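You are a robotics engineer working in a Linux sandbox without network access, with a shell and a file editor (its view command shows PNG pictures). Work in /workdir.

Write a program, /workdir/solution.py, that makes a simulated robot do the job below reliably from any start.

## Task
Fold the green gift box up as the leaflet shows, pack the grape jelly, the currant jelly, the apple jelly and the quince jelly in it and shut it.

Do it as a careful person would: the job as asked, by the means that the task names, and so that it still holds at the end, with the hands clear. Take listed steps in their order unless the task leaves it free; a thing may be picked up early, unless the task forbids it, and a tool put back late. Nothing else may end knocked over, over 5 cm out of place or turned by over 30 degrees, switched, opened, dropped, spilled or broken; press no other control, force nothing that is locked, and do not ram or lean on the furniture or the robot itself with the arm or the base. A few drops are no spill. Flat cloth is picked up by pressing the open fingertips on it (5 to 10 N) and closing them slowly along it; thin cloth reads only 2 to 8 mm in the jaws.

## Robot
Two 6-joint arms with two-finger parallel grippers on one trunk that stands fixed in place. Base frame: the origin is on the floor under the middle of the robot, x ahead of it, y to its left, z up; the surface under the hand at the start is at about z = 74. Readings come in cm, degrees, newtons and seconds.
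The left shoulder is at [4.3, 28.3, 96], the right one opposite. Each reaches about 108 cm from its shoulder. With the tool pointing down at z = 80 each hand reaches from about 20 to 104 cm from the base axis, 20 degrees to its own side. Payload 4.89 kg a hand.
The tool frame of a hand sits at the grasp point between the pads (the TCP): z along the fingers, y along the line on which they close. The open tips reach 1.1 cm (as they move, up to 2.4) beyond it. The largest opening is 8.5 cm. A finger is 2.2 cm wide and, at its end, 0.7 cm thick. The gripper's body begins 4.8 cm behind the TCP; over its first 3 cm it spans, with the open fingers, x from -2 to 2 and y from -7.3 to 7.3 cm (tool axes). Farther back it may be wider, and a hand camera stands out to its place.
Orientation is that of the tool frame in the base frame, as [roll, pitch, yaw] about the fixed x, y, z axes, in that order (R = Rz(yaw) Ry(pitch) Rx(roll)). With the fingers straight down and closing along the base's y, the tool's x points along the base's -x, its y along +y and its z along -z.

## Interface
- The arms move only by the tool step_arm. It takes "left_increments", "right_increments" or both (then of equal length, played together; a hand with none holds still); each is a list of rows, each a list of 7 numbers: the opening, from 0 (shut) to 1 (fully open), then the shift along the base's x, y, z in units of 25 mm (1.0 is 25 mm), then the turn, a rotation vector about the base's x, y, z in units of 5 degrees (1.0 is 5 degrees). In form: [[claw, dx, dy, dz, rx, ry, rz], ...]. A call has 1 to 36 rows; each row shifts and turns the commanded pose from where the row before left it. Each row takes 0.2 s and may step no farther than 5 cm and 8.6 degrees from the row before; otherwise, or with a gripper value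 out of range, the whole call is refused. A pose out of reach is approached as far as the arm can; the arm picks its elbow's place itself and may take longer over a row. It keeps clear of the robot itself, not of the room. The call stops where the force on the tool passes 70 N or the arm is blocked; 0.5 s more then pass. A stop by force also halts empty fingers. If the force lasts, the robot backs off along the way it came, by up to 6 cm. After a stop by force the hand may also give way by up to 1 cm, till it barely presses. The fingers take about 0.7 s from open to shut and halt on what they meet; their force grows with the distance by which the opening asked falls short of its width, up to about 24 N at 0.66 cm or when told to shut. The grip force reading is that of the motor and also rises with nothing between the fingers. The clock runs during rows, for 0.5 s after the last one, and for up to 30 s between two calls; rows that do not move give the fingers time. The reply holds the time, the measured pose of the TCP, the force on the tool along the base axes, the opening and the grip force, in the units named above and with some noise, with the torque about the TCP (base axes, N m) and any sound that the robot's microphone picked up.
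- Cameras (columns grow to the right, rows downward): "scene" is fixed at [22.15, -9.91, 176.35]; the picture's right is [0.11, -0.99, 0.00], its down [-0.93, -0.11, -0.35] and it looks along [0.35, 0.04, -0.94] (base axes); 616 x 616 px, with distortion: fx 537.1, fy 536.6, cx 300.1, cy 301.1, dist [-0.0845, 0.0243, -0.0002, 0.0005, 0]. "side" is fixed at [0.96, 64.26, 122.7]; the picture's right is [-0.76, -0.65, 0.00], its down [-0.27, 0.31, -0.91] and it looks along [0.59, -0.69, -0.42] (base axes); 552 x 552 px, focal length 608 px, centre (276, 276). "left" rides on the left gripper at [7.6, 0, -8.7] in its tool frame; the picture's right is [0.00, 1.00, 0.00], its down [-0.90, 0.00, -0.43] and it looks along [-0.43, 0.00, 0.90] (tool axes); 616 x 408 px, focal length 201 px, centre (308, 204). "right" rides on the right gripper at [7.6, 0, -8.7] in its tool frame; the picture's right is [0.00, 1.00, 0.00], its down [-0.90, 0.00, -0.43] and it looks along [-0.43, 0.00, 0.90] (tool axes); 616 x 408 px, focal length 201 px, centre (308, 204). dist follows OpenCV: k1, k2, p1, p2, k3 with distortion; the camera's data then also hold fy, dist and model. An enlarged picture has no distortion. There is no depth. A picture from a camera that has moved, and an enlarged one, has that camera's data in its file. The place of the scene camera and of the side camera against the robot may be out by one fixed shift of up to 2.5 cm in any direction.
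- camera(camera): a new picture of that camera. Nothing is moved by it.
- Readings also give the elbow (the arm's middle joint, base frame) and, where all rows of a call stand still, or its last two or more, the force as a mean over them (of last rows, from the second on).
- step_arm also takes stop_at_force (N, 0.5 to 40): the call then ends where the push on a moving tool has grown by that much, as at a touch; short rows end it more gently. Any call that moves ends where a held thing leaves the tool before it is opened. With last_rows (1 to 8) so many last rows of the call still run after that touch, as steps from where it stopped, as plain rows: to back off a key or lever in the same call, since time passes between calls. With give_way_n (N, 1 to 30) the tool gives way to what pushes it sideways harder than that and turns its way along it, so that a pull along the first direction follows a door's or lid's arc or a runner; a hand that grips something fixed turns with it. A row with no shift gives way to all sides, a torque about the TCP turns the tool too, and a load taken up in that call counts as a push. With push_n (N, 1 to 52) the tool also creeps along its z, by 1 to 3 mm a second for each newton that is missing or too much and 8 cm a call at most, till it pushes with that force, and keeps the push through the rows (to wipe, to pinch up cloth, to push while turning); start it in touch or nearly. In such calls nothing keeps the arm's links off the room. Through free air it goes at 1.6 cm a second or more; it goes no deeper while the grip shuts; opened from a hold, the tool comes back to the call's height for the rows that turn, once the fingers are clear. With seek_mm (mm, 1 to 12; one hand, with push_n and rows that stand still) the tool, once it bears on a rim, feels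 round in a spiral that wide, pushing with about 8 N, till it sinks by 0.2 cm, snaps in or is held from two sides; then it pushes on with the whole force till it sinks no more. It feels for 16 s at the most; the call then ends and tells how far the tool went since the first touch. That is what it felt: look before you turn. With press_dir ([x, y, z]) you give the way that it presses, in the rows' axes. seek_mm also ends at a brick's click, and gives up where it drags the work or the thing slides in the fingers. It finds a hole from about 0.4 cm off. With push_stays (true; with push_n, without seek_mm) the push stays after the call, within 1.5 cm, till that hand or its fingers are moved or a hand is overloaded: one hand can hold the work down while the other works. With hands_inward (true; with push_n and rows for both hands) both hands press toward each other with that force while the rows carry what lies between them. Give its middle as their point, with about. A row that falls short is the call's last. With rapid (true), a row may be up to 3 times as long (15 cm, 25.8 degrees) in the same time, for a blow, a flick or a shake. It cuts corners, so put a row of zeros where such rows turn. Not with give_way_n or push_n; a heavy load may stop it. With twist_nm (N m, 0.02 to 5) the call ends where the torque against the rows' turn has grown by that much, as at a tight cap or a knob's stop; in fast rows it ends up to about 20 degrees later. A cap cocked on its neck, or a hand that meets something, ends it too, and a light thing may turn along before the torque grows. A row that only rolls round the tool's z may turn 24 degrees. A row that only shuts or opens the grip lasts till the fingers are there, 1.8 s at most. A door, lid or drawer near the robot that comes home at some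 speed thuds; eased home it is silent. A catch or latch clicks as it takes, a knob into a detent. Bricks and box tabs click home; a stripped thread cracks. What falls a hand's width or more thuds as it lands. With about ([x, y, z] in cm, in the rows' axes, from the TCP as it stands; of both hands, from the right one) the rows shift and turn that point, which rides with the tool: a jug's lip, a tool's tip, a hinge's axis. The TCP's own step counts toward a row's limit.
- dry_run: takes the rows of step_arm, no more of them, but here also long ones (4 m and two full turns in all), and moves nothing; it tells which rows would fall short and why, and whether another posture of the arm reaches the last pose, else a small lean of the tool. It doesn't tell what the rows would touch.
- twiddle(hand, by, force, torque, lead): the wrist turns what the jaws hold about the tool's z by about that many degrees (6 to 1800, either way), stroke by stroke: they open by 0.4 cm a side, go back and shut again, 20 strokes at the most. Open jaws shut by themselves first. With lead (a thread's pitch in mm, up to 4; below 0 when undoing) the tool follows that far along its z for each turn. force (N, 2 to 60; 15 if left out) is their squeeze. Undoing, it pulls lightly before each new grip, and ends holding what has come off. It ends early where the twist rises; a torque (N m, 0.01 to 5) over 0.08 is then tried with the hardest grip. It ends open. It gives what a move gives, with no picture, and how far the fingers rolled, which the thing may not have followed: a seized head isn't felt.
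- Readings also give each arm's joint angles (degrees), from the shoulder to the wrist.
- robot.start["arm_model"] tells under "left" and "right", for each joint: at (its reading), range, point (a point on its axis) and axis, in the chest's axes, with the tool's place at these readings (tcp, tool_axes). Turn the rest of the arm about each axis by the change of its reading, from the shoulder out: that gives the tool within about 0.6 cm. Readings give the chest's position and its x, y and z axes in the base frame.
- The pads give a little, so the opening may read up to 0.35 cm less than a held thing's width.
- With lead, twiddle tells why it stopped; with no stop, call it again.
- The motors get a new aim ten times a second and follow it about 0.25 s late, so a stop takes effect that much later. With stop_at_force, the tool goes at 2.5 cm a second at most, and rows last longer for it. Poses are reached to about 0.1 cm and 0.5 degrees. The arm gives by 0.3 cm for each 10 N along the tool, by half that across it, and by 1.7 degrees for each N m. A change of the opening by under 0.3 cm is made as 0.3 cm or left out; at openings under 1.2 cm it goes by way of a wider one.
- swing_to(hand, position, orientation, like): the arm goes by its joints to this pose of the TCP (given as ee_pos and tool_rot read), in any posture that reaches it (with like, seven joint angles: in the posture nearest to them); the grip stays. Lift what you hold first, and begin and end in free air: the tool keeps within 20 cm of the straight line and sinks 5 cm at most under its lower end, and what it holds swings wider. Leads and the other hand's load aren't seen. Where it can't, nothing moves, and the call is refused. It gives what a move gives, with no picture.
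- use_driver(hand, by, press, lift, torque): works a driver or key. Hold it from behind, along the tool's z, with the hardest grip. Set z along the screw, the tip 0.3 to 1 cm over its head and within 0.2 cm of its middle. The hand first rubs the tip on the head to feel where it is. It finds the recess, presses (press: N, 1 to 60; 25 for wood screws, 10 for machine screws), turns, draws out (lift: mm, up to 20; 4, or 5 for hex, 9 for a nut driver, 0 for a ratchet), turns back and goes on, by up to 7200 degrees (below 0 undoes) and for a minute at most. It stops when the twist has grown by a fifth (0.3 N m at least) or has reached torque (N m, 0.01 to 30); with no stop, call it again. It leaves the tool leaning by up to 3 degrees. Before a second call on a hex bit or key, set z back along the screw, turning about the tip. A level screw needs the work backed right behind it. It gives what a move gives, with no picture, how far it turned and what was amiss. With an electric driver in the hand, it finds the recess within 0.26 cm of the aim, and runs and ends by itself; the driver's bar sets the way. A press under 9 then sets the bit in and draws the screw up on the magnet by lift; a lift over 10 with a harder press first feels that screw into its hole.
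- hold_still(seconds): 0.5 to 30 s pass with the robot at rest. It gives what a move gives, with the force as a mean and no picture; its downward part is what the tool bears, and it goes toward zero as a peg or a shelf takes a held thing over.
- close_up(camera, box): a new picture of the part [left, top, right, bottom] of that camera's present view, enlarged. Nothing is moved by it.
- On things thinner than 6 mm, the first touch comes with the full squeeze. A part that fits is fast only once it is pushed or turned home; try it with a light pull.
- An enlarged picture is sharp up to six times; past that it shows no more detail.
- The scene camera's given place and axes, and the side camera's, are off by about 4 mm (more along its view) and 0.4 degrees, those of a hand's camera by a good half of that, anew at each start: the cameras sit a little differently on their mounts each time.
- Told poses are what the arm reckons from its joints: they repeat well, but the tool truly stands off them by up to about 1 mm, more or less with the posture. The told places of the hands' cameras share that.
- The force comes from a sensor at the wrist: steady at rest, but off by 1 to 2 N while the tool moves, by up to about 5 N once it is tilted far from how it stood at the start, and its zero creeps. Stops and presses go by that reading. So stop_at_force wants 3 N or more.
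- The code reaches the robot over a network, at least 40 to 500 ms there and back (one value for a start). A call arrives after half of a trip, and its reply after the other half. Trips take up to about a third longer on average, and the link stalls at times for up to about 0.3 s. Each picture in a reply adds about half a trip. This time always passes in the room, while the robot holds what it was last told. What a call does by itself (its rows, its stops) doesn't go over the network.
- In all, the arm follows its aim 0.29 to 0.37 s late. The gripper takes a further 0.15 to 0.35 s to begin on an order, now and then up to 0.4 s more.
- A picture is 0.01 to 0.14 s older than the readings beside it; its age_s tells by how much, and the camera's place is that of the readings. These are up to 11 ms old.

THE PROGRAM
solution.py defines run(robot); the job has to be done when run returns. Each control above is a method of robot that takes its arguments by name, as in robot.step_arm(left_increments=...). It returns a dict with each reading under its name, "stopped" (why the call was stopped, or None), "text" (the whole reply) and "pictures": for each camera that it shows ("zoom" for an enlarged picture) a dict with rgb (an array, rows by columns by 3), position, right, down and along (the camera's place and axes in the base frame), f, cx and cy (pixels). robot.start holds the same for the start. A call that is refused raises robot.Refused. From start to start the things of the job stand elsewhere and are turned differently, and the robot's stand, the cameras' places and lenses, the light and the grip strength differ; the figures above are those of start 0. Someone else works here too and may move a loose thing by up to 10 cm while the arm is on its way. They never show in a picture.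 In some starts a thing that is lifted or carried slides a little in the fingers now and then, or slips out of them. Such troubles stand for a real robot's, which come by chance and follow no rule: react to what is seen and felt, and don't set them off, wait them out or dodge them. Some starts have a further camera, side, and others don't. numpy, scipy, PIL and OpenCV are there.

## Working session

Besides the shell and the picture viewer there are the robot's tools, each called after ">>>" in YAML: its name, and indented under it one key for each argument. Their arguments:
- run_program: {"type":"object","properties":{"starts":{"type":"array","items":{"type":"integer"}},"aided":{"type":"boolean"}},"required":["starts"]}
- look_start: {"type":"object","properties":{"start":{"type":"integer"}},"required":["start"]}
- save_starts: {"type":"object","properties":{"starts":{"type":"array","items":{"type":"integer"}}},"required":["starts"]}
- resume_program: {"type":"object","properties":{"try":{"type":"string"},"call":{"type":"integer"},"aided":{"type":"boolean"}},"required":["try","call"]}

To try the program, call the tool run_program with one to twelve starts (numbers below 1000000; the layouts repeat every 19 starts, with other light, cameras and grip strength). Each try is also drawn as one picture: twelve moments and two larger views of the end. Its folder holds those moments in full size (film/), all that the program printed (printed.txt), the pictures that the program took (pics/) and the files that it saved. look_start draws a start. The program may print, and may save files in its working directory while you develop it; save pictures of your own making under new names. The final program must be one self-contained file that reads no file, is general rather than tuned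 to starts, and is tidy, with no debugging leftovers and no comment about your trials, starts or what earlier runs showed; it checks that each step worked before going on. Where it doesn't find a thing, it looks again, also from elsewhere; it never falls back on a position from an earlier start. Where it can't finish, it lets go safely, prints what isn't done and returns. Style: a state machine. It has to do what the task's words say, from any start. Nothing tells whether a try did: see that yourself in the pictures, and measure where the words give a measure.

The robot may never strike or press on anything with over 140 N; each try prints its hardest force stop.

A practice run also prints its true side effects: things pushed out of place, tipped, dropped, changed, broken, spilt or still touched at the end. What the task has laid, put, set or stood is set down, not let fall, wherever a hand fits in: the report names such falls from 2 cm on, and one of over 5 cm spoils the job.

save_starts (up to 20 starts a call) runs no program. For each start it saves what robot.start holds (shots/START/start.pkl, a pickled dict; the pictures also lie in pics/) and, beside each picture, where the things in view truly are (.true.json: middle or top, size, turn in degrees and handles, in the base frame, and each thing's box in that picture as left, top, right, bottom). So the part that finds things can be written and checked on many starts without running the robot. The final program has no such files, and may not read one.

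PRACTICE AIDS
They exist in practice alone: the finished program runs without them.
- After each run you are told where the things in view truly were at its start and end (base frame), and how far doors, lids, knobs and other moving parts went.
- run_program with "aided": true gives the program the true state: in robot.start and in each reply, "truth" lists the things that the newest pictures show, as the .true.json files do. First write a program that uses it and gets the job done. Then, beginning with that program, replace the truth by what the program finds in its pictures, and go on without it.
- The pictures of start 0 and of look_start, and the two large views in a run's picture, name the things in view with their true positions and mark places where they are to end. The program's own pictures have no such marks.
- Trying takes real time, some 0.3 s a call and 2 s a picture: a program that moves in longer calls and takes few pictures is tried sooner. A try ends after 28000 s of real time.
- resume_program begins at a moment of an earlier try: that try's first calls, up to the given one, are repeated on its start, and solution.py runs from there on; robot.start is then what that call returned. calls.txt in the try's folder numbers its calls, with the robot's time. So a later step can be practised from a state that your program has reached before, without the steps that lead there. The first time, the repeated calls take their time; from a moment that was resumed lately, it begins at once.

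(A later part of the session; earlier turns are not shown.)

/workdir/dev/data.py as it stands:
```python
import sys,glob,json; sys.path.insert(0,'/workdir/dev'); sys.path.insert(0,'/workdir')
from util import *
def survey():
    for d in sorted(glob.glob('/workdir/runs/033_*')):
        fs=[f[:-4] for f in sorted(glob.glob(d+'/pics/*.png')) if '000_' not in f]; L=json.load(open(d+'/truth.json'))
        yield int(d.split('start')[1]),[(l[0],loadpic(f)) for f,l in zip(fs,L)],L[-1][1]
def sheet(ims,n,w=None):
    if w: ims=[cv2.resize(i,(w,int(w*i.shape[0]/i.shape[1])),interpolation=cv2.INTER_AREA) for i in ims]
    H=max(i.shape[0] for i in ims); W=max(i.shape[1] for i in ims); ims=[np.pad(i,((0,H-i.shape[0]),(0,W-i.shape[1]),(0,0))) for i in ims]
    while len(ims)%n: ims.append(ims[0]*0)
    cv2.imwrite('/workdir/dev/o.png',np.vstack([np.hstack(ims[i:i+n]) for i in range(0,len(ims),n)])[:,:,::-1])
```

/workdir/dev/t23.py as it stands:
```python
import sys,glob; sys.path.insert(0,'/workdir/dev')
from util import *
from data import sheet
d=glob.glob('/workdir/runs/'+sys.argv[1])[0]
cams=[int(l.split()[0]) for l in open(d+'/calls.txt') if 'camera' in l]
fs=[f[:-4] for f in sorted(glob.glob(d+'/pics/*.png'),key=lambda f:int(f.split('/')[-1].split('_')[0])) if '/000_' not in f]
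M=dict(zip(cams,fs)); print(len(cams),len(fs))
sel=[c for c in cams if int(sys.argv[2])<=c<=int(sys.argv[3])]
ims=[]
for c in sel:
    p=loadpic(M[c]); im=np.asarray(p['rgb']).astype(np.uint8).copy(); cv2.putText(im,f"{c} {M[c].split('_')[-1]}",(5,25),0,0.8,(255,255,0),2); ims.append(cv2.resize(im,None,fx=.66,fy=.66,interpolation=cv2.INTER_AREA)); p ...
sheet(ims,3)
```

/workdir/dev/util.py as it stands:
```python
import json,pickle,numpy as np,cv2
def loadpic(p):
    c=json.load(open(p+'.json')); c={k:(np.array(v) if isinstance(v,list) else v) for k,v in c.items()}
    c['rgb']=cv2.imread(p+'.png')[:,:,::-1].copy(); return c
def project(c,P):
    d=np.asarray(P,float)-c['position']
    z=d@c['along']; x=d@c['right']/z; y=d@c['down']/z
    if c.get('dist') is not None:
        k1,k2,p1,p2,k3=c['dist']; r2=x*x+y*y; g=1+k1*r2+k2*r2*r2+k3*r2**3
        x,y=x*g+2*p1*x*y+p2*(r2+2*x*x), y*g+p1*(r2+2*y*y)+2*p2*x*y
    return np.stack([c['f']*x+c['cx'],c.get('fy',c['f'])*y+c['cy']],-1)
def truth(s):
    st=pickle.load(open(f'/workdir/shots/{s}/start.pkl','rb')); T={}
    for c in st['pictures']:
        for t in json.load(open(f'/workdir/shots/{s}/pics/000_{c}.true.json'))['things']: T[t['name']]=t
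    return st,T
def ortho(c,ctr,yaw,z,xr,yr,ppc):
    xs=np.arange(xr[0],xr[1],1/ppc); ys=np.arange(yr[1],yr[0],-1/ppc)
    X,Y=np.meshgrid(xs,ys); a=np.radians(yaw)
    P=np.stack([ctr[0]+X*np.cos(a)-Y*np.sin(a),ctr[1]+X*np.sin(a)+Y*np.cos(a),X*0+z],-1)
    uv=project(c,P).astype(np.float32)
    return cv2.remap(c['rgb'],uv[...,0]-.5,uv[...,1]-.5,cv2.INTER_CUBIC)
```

```bash
cd /workdir && cat dev/src/80_pack.py && python dev/t23.py runs/049_start126 345 395 && ls runs/049_start126/film
```

```text
# -------------------------------------------------------------------------------------- packing

SLOTS = [(x, y) for y in (-1.9, 3.5) for x in (-3.4, 3.4)]  # clear of the flap and the wings
GRASP_HEIGHT, CARRY_HEIGHT = 3.2, 10.0  # of the TCP above the table
OPEN, SNUG, CLOSED, RELEASED = 0.85, 0.68, 0.3, 0.6
CAMERA_HEADINGS = range(90, 271, 15)

# Balls (place in the tool frame, radius) that cover the open fingers, the knuckles, the wrist and the camera.
HAND_PARTS = [(vec(0, -4.2, 1.5), 1.5), (vec(0, 4.2, 1.5), 1.5), (vec(0, -5.6, -6), 2.3), (vec(0, 5.6, -6), 2.3),
              (vec(0, 0, -11), 3.8), (vec(0, 0, -20), 4.5), (vec(0, 0, -27), 6.0), (vec(7.8, 0, -9.3), 2.6)]
HELD_JAR = (vec(0, 0, 1.2), 2.5)
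Load = namedtuple("Load", "name hand trail")  # the trail of poses begins where the jar was taken


def level_distance(points, things):
    """How far each point is from the nearest of these things, heights apart."""
    return np.linalg.norm((points[:, None] - things)[..., :2], axis=-1).min(1, initial=99.0)


def clearance(way, things):
    """How near the hand and the jar in it come to these points on the way through these poses."""
    offsets, radii = map(np.array, zip(*HAND_PARTS, HELD_JAR))
    poses = [between(start, end, part) for start, end in zip(way, way[1:]) for part in np.linspace(0, 1, 16)]
    parts = np.array([pose.place + offsets @ pose.axes.T for pose in poses])
    return (np.linalg.norm(parts[:, :, None] - things, axis=-1).min(-1, initial=99.0) - radii).min()


class Packer(Folder):
    """Finds the jars and carries them into the box."""

    def __init__(self, robot):
        super().__init__(robot)
        self.mistaken = []  # sightings that a closer look did not bear out
        self.load = None

    def note_jars(self, sightings):
        """Keeps the best sighting of each jar."""
        for jar in sorted(sightings, key=lambda jar: jar.score):
            mistaken = any(jar.name == name and np.linalg.norm(jar.place - place) < 3 for name, place in self.mistaken)
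            if not mistaken and spare_reach(self.nearer_hand(jar.place), jar.place + 27 * UP) > -8:
                self.jars[jar.name] = jar.place

    def search_jar(self, name):
        """Looks over the whole table again, from further stations if need be."""
        views, middle = [], vec(*TABLE_MIDDLE, self.box["z"])
        for station in (*SURVEY_STATIONS, *FURTHER_STATIONS):
            views += self.overlook([station])[0]
            if len(views) > 2:
                self.note_jars([jar for jar in find_jars(views, middle, 55.0, 0.25) if jar.name == name]
                               + [jar for jar in find_patches(views, middle, 55.0, name)
                                  if self.table.room(jar.place, []) > -1 and self.table.from_edge(jar.place) > -1])
            if name in self.jars:
                return
        self.mistaken = []
        raise Setback(f"the {name} jelly is not to be seen")

    def other_jars(self, name):
        places = {**self.jars, **{other: self.box.to_base(spot) for other, spot in self.packed.items()}}
        return [place for other, place in places.items() if other != name]

    def in_box(self, place):
        x, y, _ = self.box.from_base(place)
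        return abs(x) < 7.5 and abs(y) < 6.5

    def lets_lid_shut(self, place):
        """Whether a jar at this place is in the box and clear of where the flap and the wings will go."""
        x, y, _ = self.box.from_base(place)
        return abs(x) < 5.6 and -3.2 < y < 5.2

    def in_slot(self, place):
        """Whether it also leaves room for the other jars and the fingers that bring them."""
        x, y, _ = self.box.from_base(place)
        return self.lets_lid_shut(place) and abs(x) > 2.4 and not -1.2 < y < 2.8

    def room_at(self, spots, name):
        """How far these spots are from the box's raised panels, the other jars, other things and the table's edge."""
        rims = self.box.to_base(self.box.rims())
        walls = level_distance(spots, rims[rims[:, 2] - self.box["z"] > 1.0])
        return np.min([walls, self.table.room(spots, self.other_jars(name)), self.table.from_edge(spots) + 4], 0)

    def crowding(self, pose, name, rims):
        """By how much the hand in this pose lacks room beside the box's rims, the other jars and other things."""
        lack = 0.0
        for offset, radius in HAND_PARTS:
            part = pose.place + pose.axes @ offset
            low = part[2] - radius - self.box["z"]
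            room = self.table.room(part, self.other_jars(name) if low < JAR_HEIGHT + 2.5 else []) + max(0.0, low / 4)
            taller = rims[rims[:, 2] - self.box["z"] > max(low - 0.5, 1.0)]
            room = min([float(room), *np.linalg.norm((taller - part)[:, :2], axis=1)])
            lack += max(0.0, radius + 1.5 - room) ** 2
        return lack

    def straddles_wall(self, grasp):
        """Whether a finger would come down on the other side of one of the box's walls than the jar is."""
        fingers = self.box.from_base(grasp.place + np.outer((-3.3, 3.3), grasp.axes[:, 1]))
        return ((np.abs(fingers[:, :2]) < (8.5, 6.9)).all(1) != self.in_box(grasp.place)).any()

    @staticmethod
    def overreach(hand, *poses):
        return 10 * max(0.0, 1.5 - min(reach_margin(hand, pose) for pose in poses))

    def choose_grasp(self, name, headings=CAMERA_HEADINGS):
        """The hand and the pose that take this jar with most room and can bring it to its slot."""
        place, rims = self.jars[name], self.box.to_base(self.box.rims())
        options, grip = [], SNUG if self.in_box(place) else OPEN
        for hand in HANDS:
            for lean in (0, 10, 20, 30):
                grasps = [Pose(place + GRASP_HEIGHT * UP, pointing_down(heading) @ turn((0, 1, 0), -lean), grip)
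                          for heading in headings]
                common = (self.choose_way(name, hand, grasps[len(grasps) // 2])[0]
                          + 0.03 * lean + (hand != self.nearer_hand(place)))
                options += [(common + self.overreach(hand, self.raised(grasp, 10.0)) + self.crowding(grasp, name, rims)
                             + 20 * self.straddles_wall(grasp) + 0.002 * abs(camera_turn(grasp.axes)), hand, grasp)
                            for grasp in grasps]
        return min(options, key=lambda option: option[0])[1:]

    def choose_way(self, name, hand, grasp):
        """The cost and the poses of the best way that carries a jar low, round the standing lid, to its slot."""
        lean = turn((0, 1, 0), -np.degrees(np.arcsin(np.hypot(*grasp.axes[:2, 2]))))
        x, y, _ = self.box.from_base(grasp.place)
        slot, rims = self.free_slot(name), self.box.to_base(self.box.rims())

        def over(x, y, camera=0.0):
            return Pose(self.box.to_base((x, y, CARRY_HEIGHT)), self.tool(camera) @ lean, CLOSED)

        def cost(way):
            beside_edge = self.table.from_edge(np.array([pose.place for pose in way])).min()
            length = np.linalg.norm(np.diff([pose.place for pose in way], axis=0), axis=1).sum()
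            return (self.overreach(hand, *way) + max(0.0, 6 - beside_edge) + 0.03 * length
                    + sum(self.crowding(pose, name, rims[:0]) for pose in way[1:-1])
                    + 0.3 * (way[0].place[2] - way[-1].place[2])
                    + 0.3 * self.crowding(self.over_floor(way[-1]), name, rims))

        lanes = [[over(slot[0], y)] if y < -10 else []]
        if y > 7:
            lanes = [[over(side, y), over(side, 7)] if x * side > 0 or y > 29 else
                     [over(x, 29), over(side, 29), over(side, 7)] for side in (-12.5, 12.5)]
        ways = [self.clear_way(grasp, [*lane, over(*slot, camera)], rims) for lane in lanes for camera in (-90, 90)]
        return min(((cost(way), way) for way in ways), key=lambda option: option[0])

    def clear_way(self, grasp, way, rims):
        """The way from above the grasp on, all but its end raised as far as it must be to clear the lid."""
        tall = rims[rims[:, 2] - self.box["z"] > CARRY_HEIGHT - GRASP_HEIGHT]
        low = [self.shifted(grasp, (CARRY_HEIGHT - GRASP_HEIGHT) * UP), *way[:-1]]
        for rise in (0, 1, 2, 3, 4.5, 6, 8, 10):
            raised = [*(self.shifted(pose, rise * UP) for pose in low), way[-1]]
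            if clearance(raised, tall) > 1.2:
                break
        return raised

    def over_floor(self, pose):
        """This pose at the height at which the held jar stands on the box's floor."""
        return pose._replace(place=vec(*pose.place[:2], self.box["z"] + CARD + GRASP_HEIGHT))

    def free_slot(self, name):
        start = self.box.from_base(self.jars[name])

        def merit(slot):
            room = [np.linalg.norm(place - self.box.to_base((*slot, 0))) for place in self.other_jars(name)]
            return 100 * min([5.0, *room]) - abs(slot[1] - start[1]) - 0.01 * slot[0]

        return max(SLOTS, key=merit)

    # ---- taking and carrying

    def sight_jar(self, hand, name, thorough=False):
        """Looks for the jar round its last place with the hand above it; if thorough, from several sides."""
        views, here = self.shoot([hand]), self.arms.pose(hand)
        if thorough:
            for heading in (90, 180, 270):
                self.go({hand: within_reach(hand, self.raised(here._replace(axes=pointing_down(heading))))})
                views += self.shoot([hand])
            self.go({hand: here})
        return find_posture(views, self.box, self.jars[name], name)

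    def come_over(self, hand, grasp, *places):
        """Brings the hand above this grasp, and the other one away from it, from the box and from these places."""
        above, other = self.raised(grasp, 8.0), other_hand(hand)
        via = Pose(vec(min(grasp.place[0], self.box["x"] + 6), *above.place[1:]), pointing_down(180), grasp.grip)
        self.arms.travel({hand: self.route(hand, above, via),
                          other: self.route(other, self.stand_aside(other, grasp.place, self.box.origin, *places))})

    def approach_jar(self, name, thorough):
        """Brings a hand above the jar, following it if it has been moved.  Returns hand, grasp and the cap's way."""
        for _ in range(6):
            if name not in self.jars:
                self.search_jar(name)
            place = self.jars[name]
            hand, grasp = self.choose_grasp(name)
            self.come_over(hand, grasp)
            seen = self.sight_jar(hand, name, thorough)
            if seen is None:
                self.mistaken.append((name, self.jars.pop(name)))
                continue
            self.jars[name] = seen.place
            if np.linalg.norm(seen.place - place) < 1.2:
                return hand, grasp._replace(place=seen.place + GRASP_HEIGHT * UP), seen.cap
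        raise Setback(f"the {name} jelly could not be found again")

    def holds_jar(self, hand):
        return abs(self.arms.width(hand) - 2 * JAR_RADIUS) < 0.6

    def take_jar(self, name, hand, grasp, *way):
        """Grips the jar and carries it through these poses, the first of which is above the grasp."""
        if self.straddles_wall(grasp) or self.arms.move(hand, grasp, touch=8.0):
            self.nudge(name, hand)
            raise Setback(f"the fingers found no room beside the {name} jelly")
        self.arms.stay(hand, 1.4, CLOSED)
        require(self.holds_jar(hand), f"the fingers missed the {name} jelly")
        self.load, self.arms.loaded = Load(name, hand, [grasp]), True
        for pose in way:
            self.load.trail.append(pose._replace(grip=CLOSED))
            self.arms.move(hand, self.load.trail[-1], shift=2.5)
            require(self.holds_jar(hand), f"the {name} jelly slipped out of the fingers")

    def nudge(self, name, hand):
        """Draws a jar a little away from what hems it in, with the fingertips pressed on its top."""
        self.shift(hand, 6.0 * UP)
        seen = self.sight_jar(hand, name, thorough=True)
        if seen is None or np.linalg.norm(seen.place - self.jars[name]) > 1.0:
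            return
        ways = np.array([(*cos_sin(angle), 0) for angle in range(0, 360, 15)])
        way = ways[sum(self.room_at(seen.place + length * ways, name) for length in (1.0, 2.5)).argmax()]
        top = self.box.from_base(seen.place - 0.4 * way) + (JAR_HEIGHT + CARD / 2) * UP
        self.arms.move(hand, *[self.at(top + 3.0 * UP, self.tool())] * 5)
        self.land(hand, top, self.tool())
        self.press(hand, 5.0)
        self.shift(hand, 2.5 * way @ self.box.axes, shift=0.4)
        self.shift(hand, 4.0 * UP, shift=1.0)

    def unload(self):
        """Notes that the carried jar is now below the hand."""
        self.jars[self.load.name] = vec(*self.arms.pose(self.load.hand).place[:2], self.box["z"])
        self.load, self.arms.loaded = None, False

    def set_down(self, hand, pose):
        """Lowers the held jar till it stands, at about this pose, and lets go of it."""
        pose = pose._replace(grip=CLOSED)
        if not self.arms.move(hand, self.shifted(pose, 0.8 * UP), touch=4.0):
            self.arms.move(hand, self.shifted(pose, -1.2 * UP), touch=4.0, shift=0.4)
        require(self.holds_jar(hand), "the jar slipped out of the fingers")
        require(self.arms.pose(hand).place[2] < pose.place[2] + 2.2, "the jar came down on something")
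        self.unload()
        self.arms.stay(hand, 1.2, RELEASED)
        self.shift(hand, 7.0 * UP, shift=1.5)

    def put_back(self):
        """Carries the held jar back along its trail and stands it where it was."""
        _, hand, (grasp, *trail) = self.load
        here = self.arms.pose(hand)
        above = here._replace(place=vec(*here.place[:2], max(here.place[2], self.box["z"] + CARRY_HEIGHT)))
        self.arms.move(hand, within_reach(hand, above), *reversed(trail[:-1]), trail[0], shift=2.5)
        self.set_down(hand, grasp)

    def pack_jar(self, name, effort):
        """Stands the jar in a slot.  After many attempts, one that has fallen into the box may stay as it is."""
        hand, grasp, cap = self.approach_jar(name, thorough=effort > 0)
        if effort < 3 or not self.lets_lid_shut(self.jars[name]):
            for _ in range(3):
                if cap[2] < 0.5:
                    self.right_jar(name, cap)
                    hand, grasp, cap = self.approach_jar(name, thorough=True)
            require(cap[2] > 0.5, f"the {name} jelly does not stand upright")
            if not self.in_slot(self.jars[name]):
                self.carry_in(name, hand, grasp)
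        elif cap[2] < 0.5:
            print(f"The {name} jelly is in the box, but could not be stood upright.")
        self.packed[name] = self.box.from_base(self.jars[name])

    def carry_in(self, name, hand, grasp):
        way = self.choose_way(name, hand, grasp)[1]
        self.take_jar(name, hand, grasp, *way)
        self.observe()
        goal = way[-1]._replace(place=self.box.to_base((*self.free_slot(name), CARRY_HEIGHT)))
        require(np.linalg.norm(goal.place - way[-1].place) < 4.0, "the box has been moved")
        self.arms.move(hand, goal, shift=2.5)
        self.set_down(hand, self.over_floor(goal))
        self.arms.stay(hand, 1.0, OPEN)
        seen = self.sight_jar(hand, name)
        require(seen and seen.cap[2] > 0.5 and self.lets_lid_shut(seen.place), f"the {name} jelly is not in its place")
        self.jars[name] = seen.place

    def count_jars(self):
        """Looks into the box from above and notes which jars stand in it properly."""
        front, lid = self.hands
        self.go({front: within_reach(front, self.at((0, 3, 12.0), self.tool(-90), 1.0)),
                 lid: self.stand_aside(lid, self.box.origin)})
        self.observe()
        sightings = find_jars([self.views[HANDS.index(front)]], self.box.origin + CARD * UP, 13.0, 0.1)
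        self.note_jars([jar for jar in sightings if self.in_box(jar.place)])
        self.packed = {jar.name: self.box.from_base(jar.place) for jar in sightings[::-1]
                       if self.lets_lid_shut(jar.place)}

    # ---- righting a fallen jar

    @staticmethod
    def astride(place, heading, lean):
        """The pose that straddles the middle of the jar at this place, the wrist leaning toward the camera's side."""
        axes = pointing_down(heading) @ turn((0, 1, 0), -lean)
        return Pose(place + JAR_RADIUS * UP - (GRASP_HEIGHT - JAR_RADIUS) * axes[:, 2], axes, OPEN)

    def tipping(self, place, cap_heading):
        """The poses in which the hand takes a lying jar and sets it down so that it stands."""
        if abs(wrap(cap_heading - 180)) <= 90:
            return [self.astride(place, cap_heading, lean) for lean in (30, -60)]
        return [self.astride(place, cap_heading + 180, lean) for lean in (-60, 30)]

    def free_spot(self, name, hand):
        """A place near the jar with room to turn it over, and the lift with which the way there clears the lid."""
        start, rims = self.jars[name], self.box.to_base(self.box.rims())
        spots = np.array([spot for spot in table_grid(start, 30.0, 2.0).reshape(-1, 3) if not self.in_box(spot)])
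        tall = rims[rims[:, 2] - start[2] > CARRY_HEIGHT - JAR_HEIGHT]
        passage = np.array([level_distance(start + part * (spots - start), tall) for part in np.linspace(0, 1, 16)])
        clear = passage.min(0) > min(8.0, passage[0, 0] - 0.3)
        best = (2 * np.minimum(self.room_at(spots, name), 10) + np.minimum(passage[-1], 12) + 10 * clear
                + np.minimum(spare_reach(hand, spots + 27 * UP), 12) - 0.05 * np.linalg.norm(spots - start, axis=1)
                ).argmax()
        return spots[best], CARRY_HEIGHT - GRASP_HEIGHT if clear[best] else self.free_height()

    def right_jar(self, name, cap):
        """Lays a fallen jar on a free spot and turns it by a right angle there, its cap toward the top."""
        cap_heading = np.degrees(np.arctan2(cap[1], cap[0]))
        hand, grasp = self.choose_grasp(name, 90 + cap_heading % 90 + vec(0, 90))
        (spot, lift), rims = self.free_spot(name, hand), self.box.to_base(self.box.rims())

        def plan(swing):
            poses = [grasp._replace(place=spot + GRASP_HEIGHT * UP, axes=turn(UP, swing) @ grasp.axes),
                     *self.tipping(spot, cap_heading + swing)]
            return (self.overreach(hand, *poses) + sum(self.crowding(pose, name, rims) for pose in poses)
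                    + abs(poses[-1].axes[0, 2]) + abs(poses[-2].axes[0, 2])
                    + 0.002 * abs(swing) + 100 * (abs(camera_turn(grasp.axes) + swing) > 95), poses)

        laid, lying, standing = min(map(plan, range(-165, 166, 15)), key=lambda option: option[0])[1]
        self.come_over(hand, grasp, *(pose.place - 20 * pose.axes[:, 2] for pose in (lying, standing)))
        self.take_jar(name, hand, grasp, *(self.shifted(pose, lift * UP) for pose in (grasp, laid)))
        self.set_down(hand, laid)
        self.arms.move(hand, self.shifted(between(laid, lying, 0.5), 8 * UP), self.shifted(lying, 6 * UP))
        self.take_jar(name, hand, lying, *(self.shifted(pose, 2.0 * UP) for pose in (lying, standing)))
        self.set_down(hand, standing)Traceback (most recent call last):
  File "/workdir/dev/t23.py", line 4, in <module>
    d=glob.glob('/workdir/runs/'+sys.argv[1])[0]
      ~~~~~~~~~~~~~~~~~~~~~~~~~~~~~~~~~~~~~~~^^^
IndexError: list index out of range
```

```bash
cd /workdir && cat dev/t23.py && python dev/t23.py 049_start126 345 395; ls runs/049_start126/film; ls runs/049_start126/pics | tail -60
```

```text
import sys,glob; sys.path.insert(0,'/workdir/dev')
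from util import *
from data import sheet
d=glob.glob('/workdir/runs/'+sys.argv[1])[0]
cams=[int(l.split()[0]) for l in open(d+'/calls.txt') if 'camera' in l]
fs=[f[:-4] for f in sorted(glob.glob(d+'/pics/*.png'),key=lambda f:int(f.split('/')[-1].split('_')[0])) if '/000_' not in f]
M=dict(zip(cams,fs)); print(len(cams),len(fs))
sel=[c for c in cams if int(sys.argv[2])<=c<=int(sys.argv[3])]
ims=[]
for c in sel:
    p=loadpic(M[c]); im=np.asarray(p['rgb']).astype(np.uint8).copy(); cv2.putText(im,f"{c} {M[c].split('_')[-1]}",(5,25),0,0.8,(255,255,0),2); ims.append(cv2.resize(im,None,fx=.66,fy=.66,interpolation=cv2.INTER_AREA)); print(c,np.round(p['position'],1),end='; ')
sheet(ims,3)
100 100
345 [82.8  3.4 93.3]; 347 [88.8 32.9 89. ]; 354 [77.3 -9.4 89.5]; 355 [ 62.4 -30.5 104.7]; 365 [ 50.4  20.  118.8]; 366 [ 50.6 -24.  118.7]; 368 [ 70.5   9.8 102.1]; 369 [ 74.3 -22.  102.1]; 371 [88.8 32.8 89.1]; 373 [88.9 30.4 97.5]; 375 [81.3 22.6 97.5]; 377 [88.8 15.1 97.5]; 385 [ 77.2 -12.3  89.5]; 386 [ 62.6 -33.4 104.7]; 393 [ 77.2 -12.1  90.1]; 395 [ 79.8 -39.   87.2]; 00_0s.png
01_35s.png
02_61s.png
03_100s.png
04_145s.png
05_212s.png
06_275s.png
07_390s.png
08_537s.png
09_704s.png
10_784s.png
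11_893s.png
369_right.json
369_right.png
376_left.json
376_left.png
378_right.json
378_right.png
385_left.json
385_left.png
386_right.json
386_right.png
393_right.json
393_right.png
395_left.json
395_left.png
403_left.json
403_left.png
404_right.json
404_right.png
415_left.json
415_left.png
416_right.json
416_right.png
418_left.json
418_left.png
419_right.json
419_right.png
421_left.json
421_left.png
423_left.json
423_left.png
425_left.json
425_left.png
427_left.json
427_left.png
436_left.json
436_left.png
437_right.json
437_right.png
444_left.json
444_left.png
446_right.json
446_right.png
453_left.json
453_left.png
454_right.json
454_right.png
461_right.json
461_right.png
463_left.json
463_left.png
464_right.json
464_right.png
466_left.json
466_left.png
467_right.json
467_right.png
482_left.json
482_left.png
483_right.json
483_right.png
```

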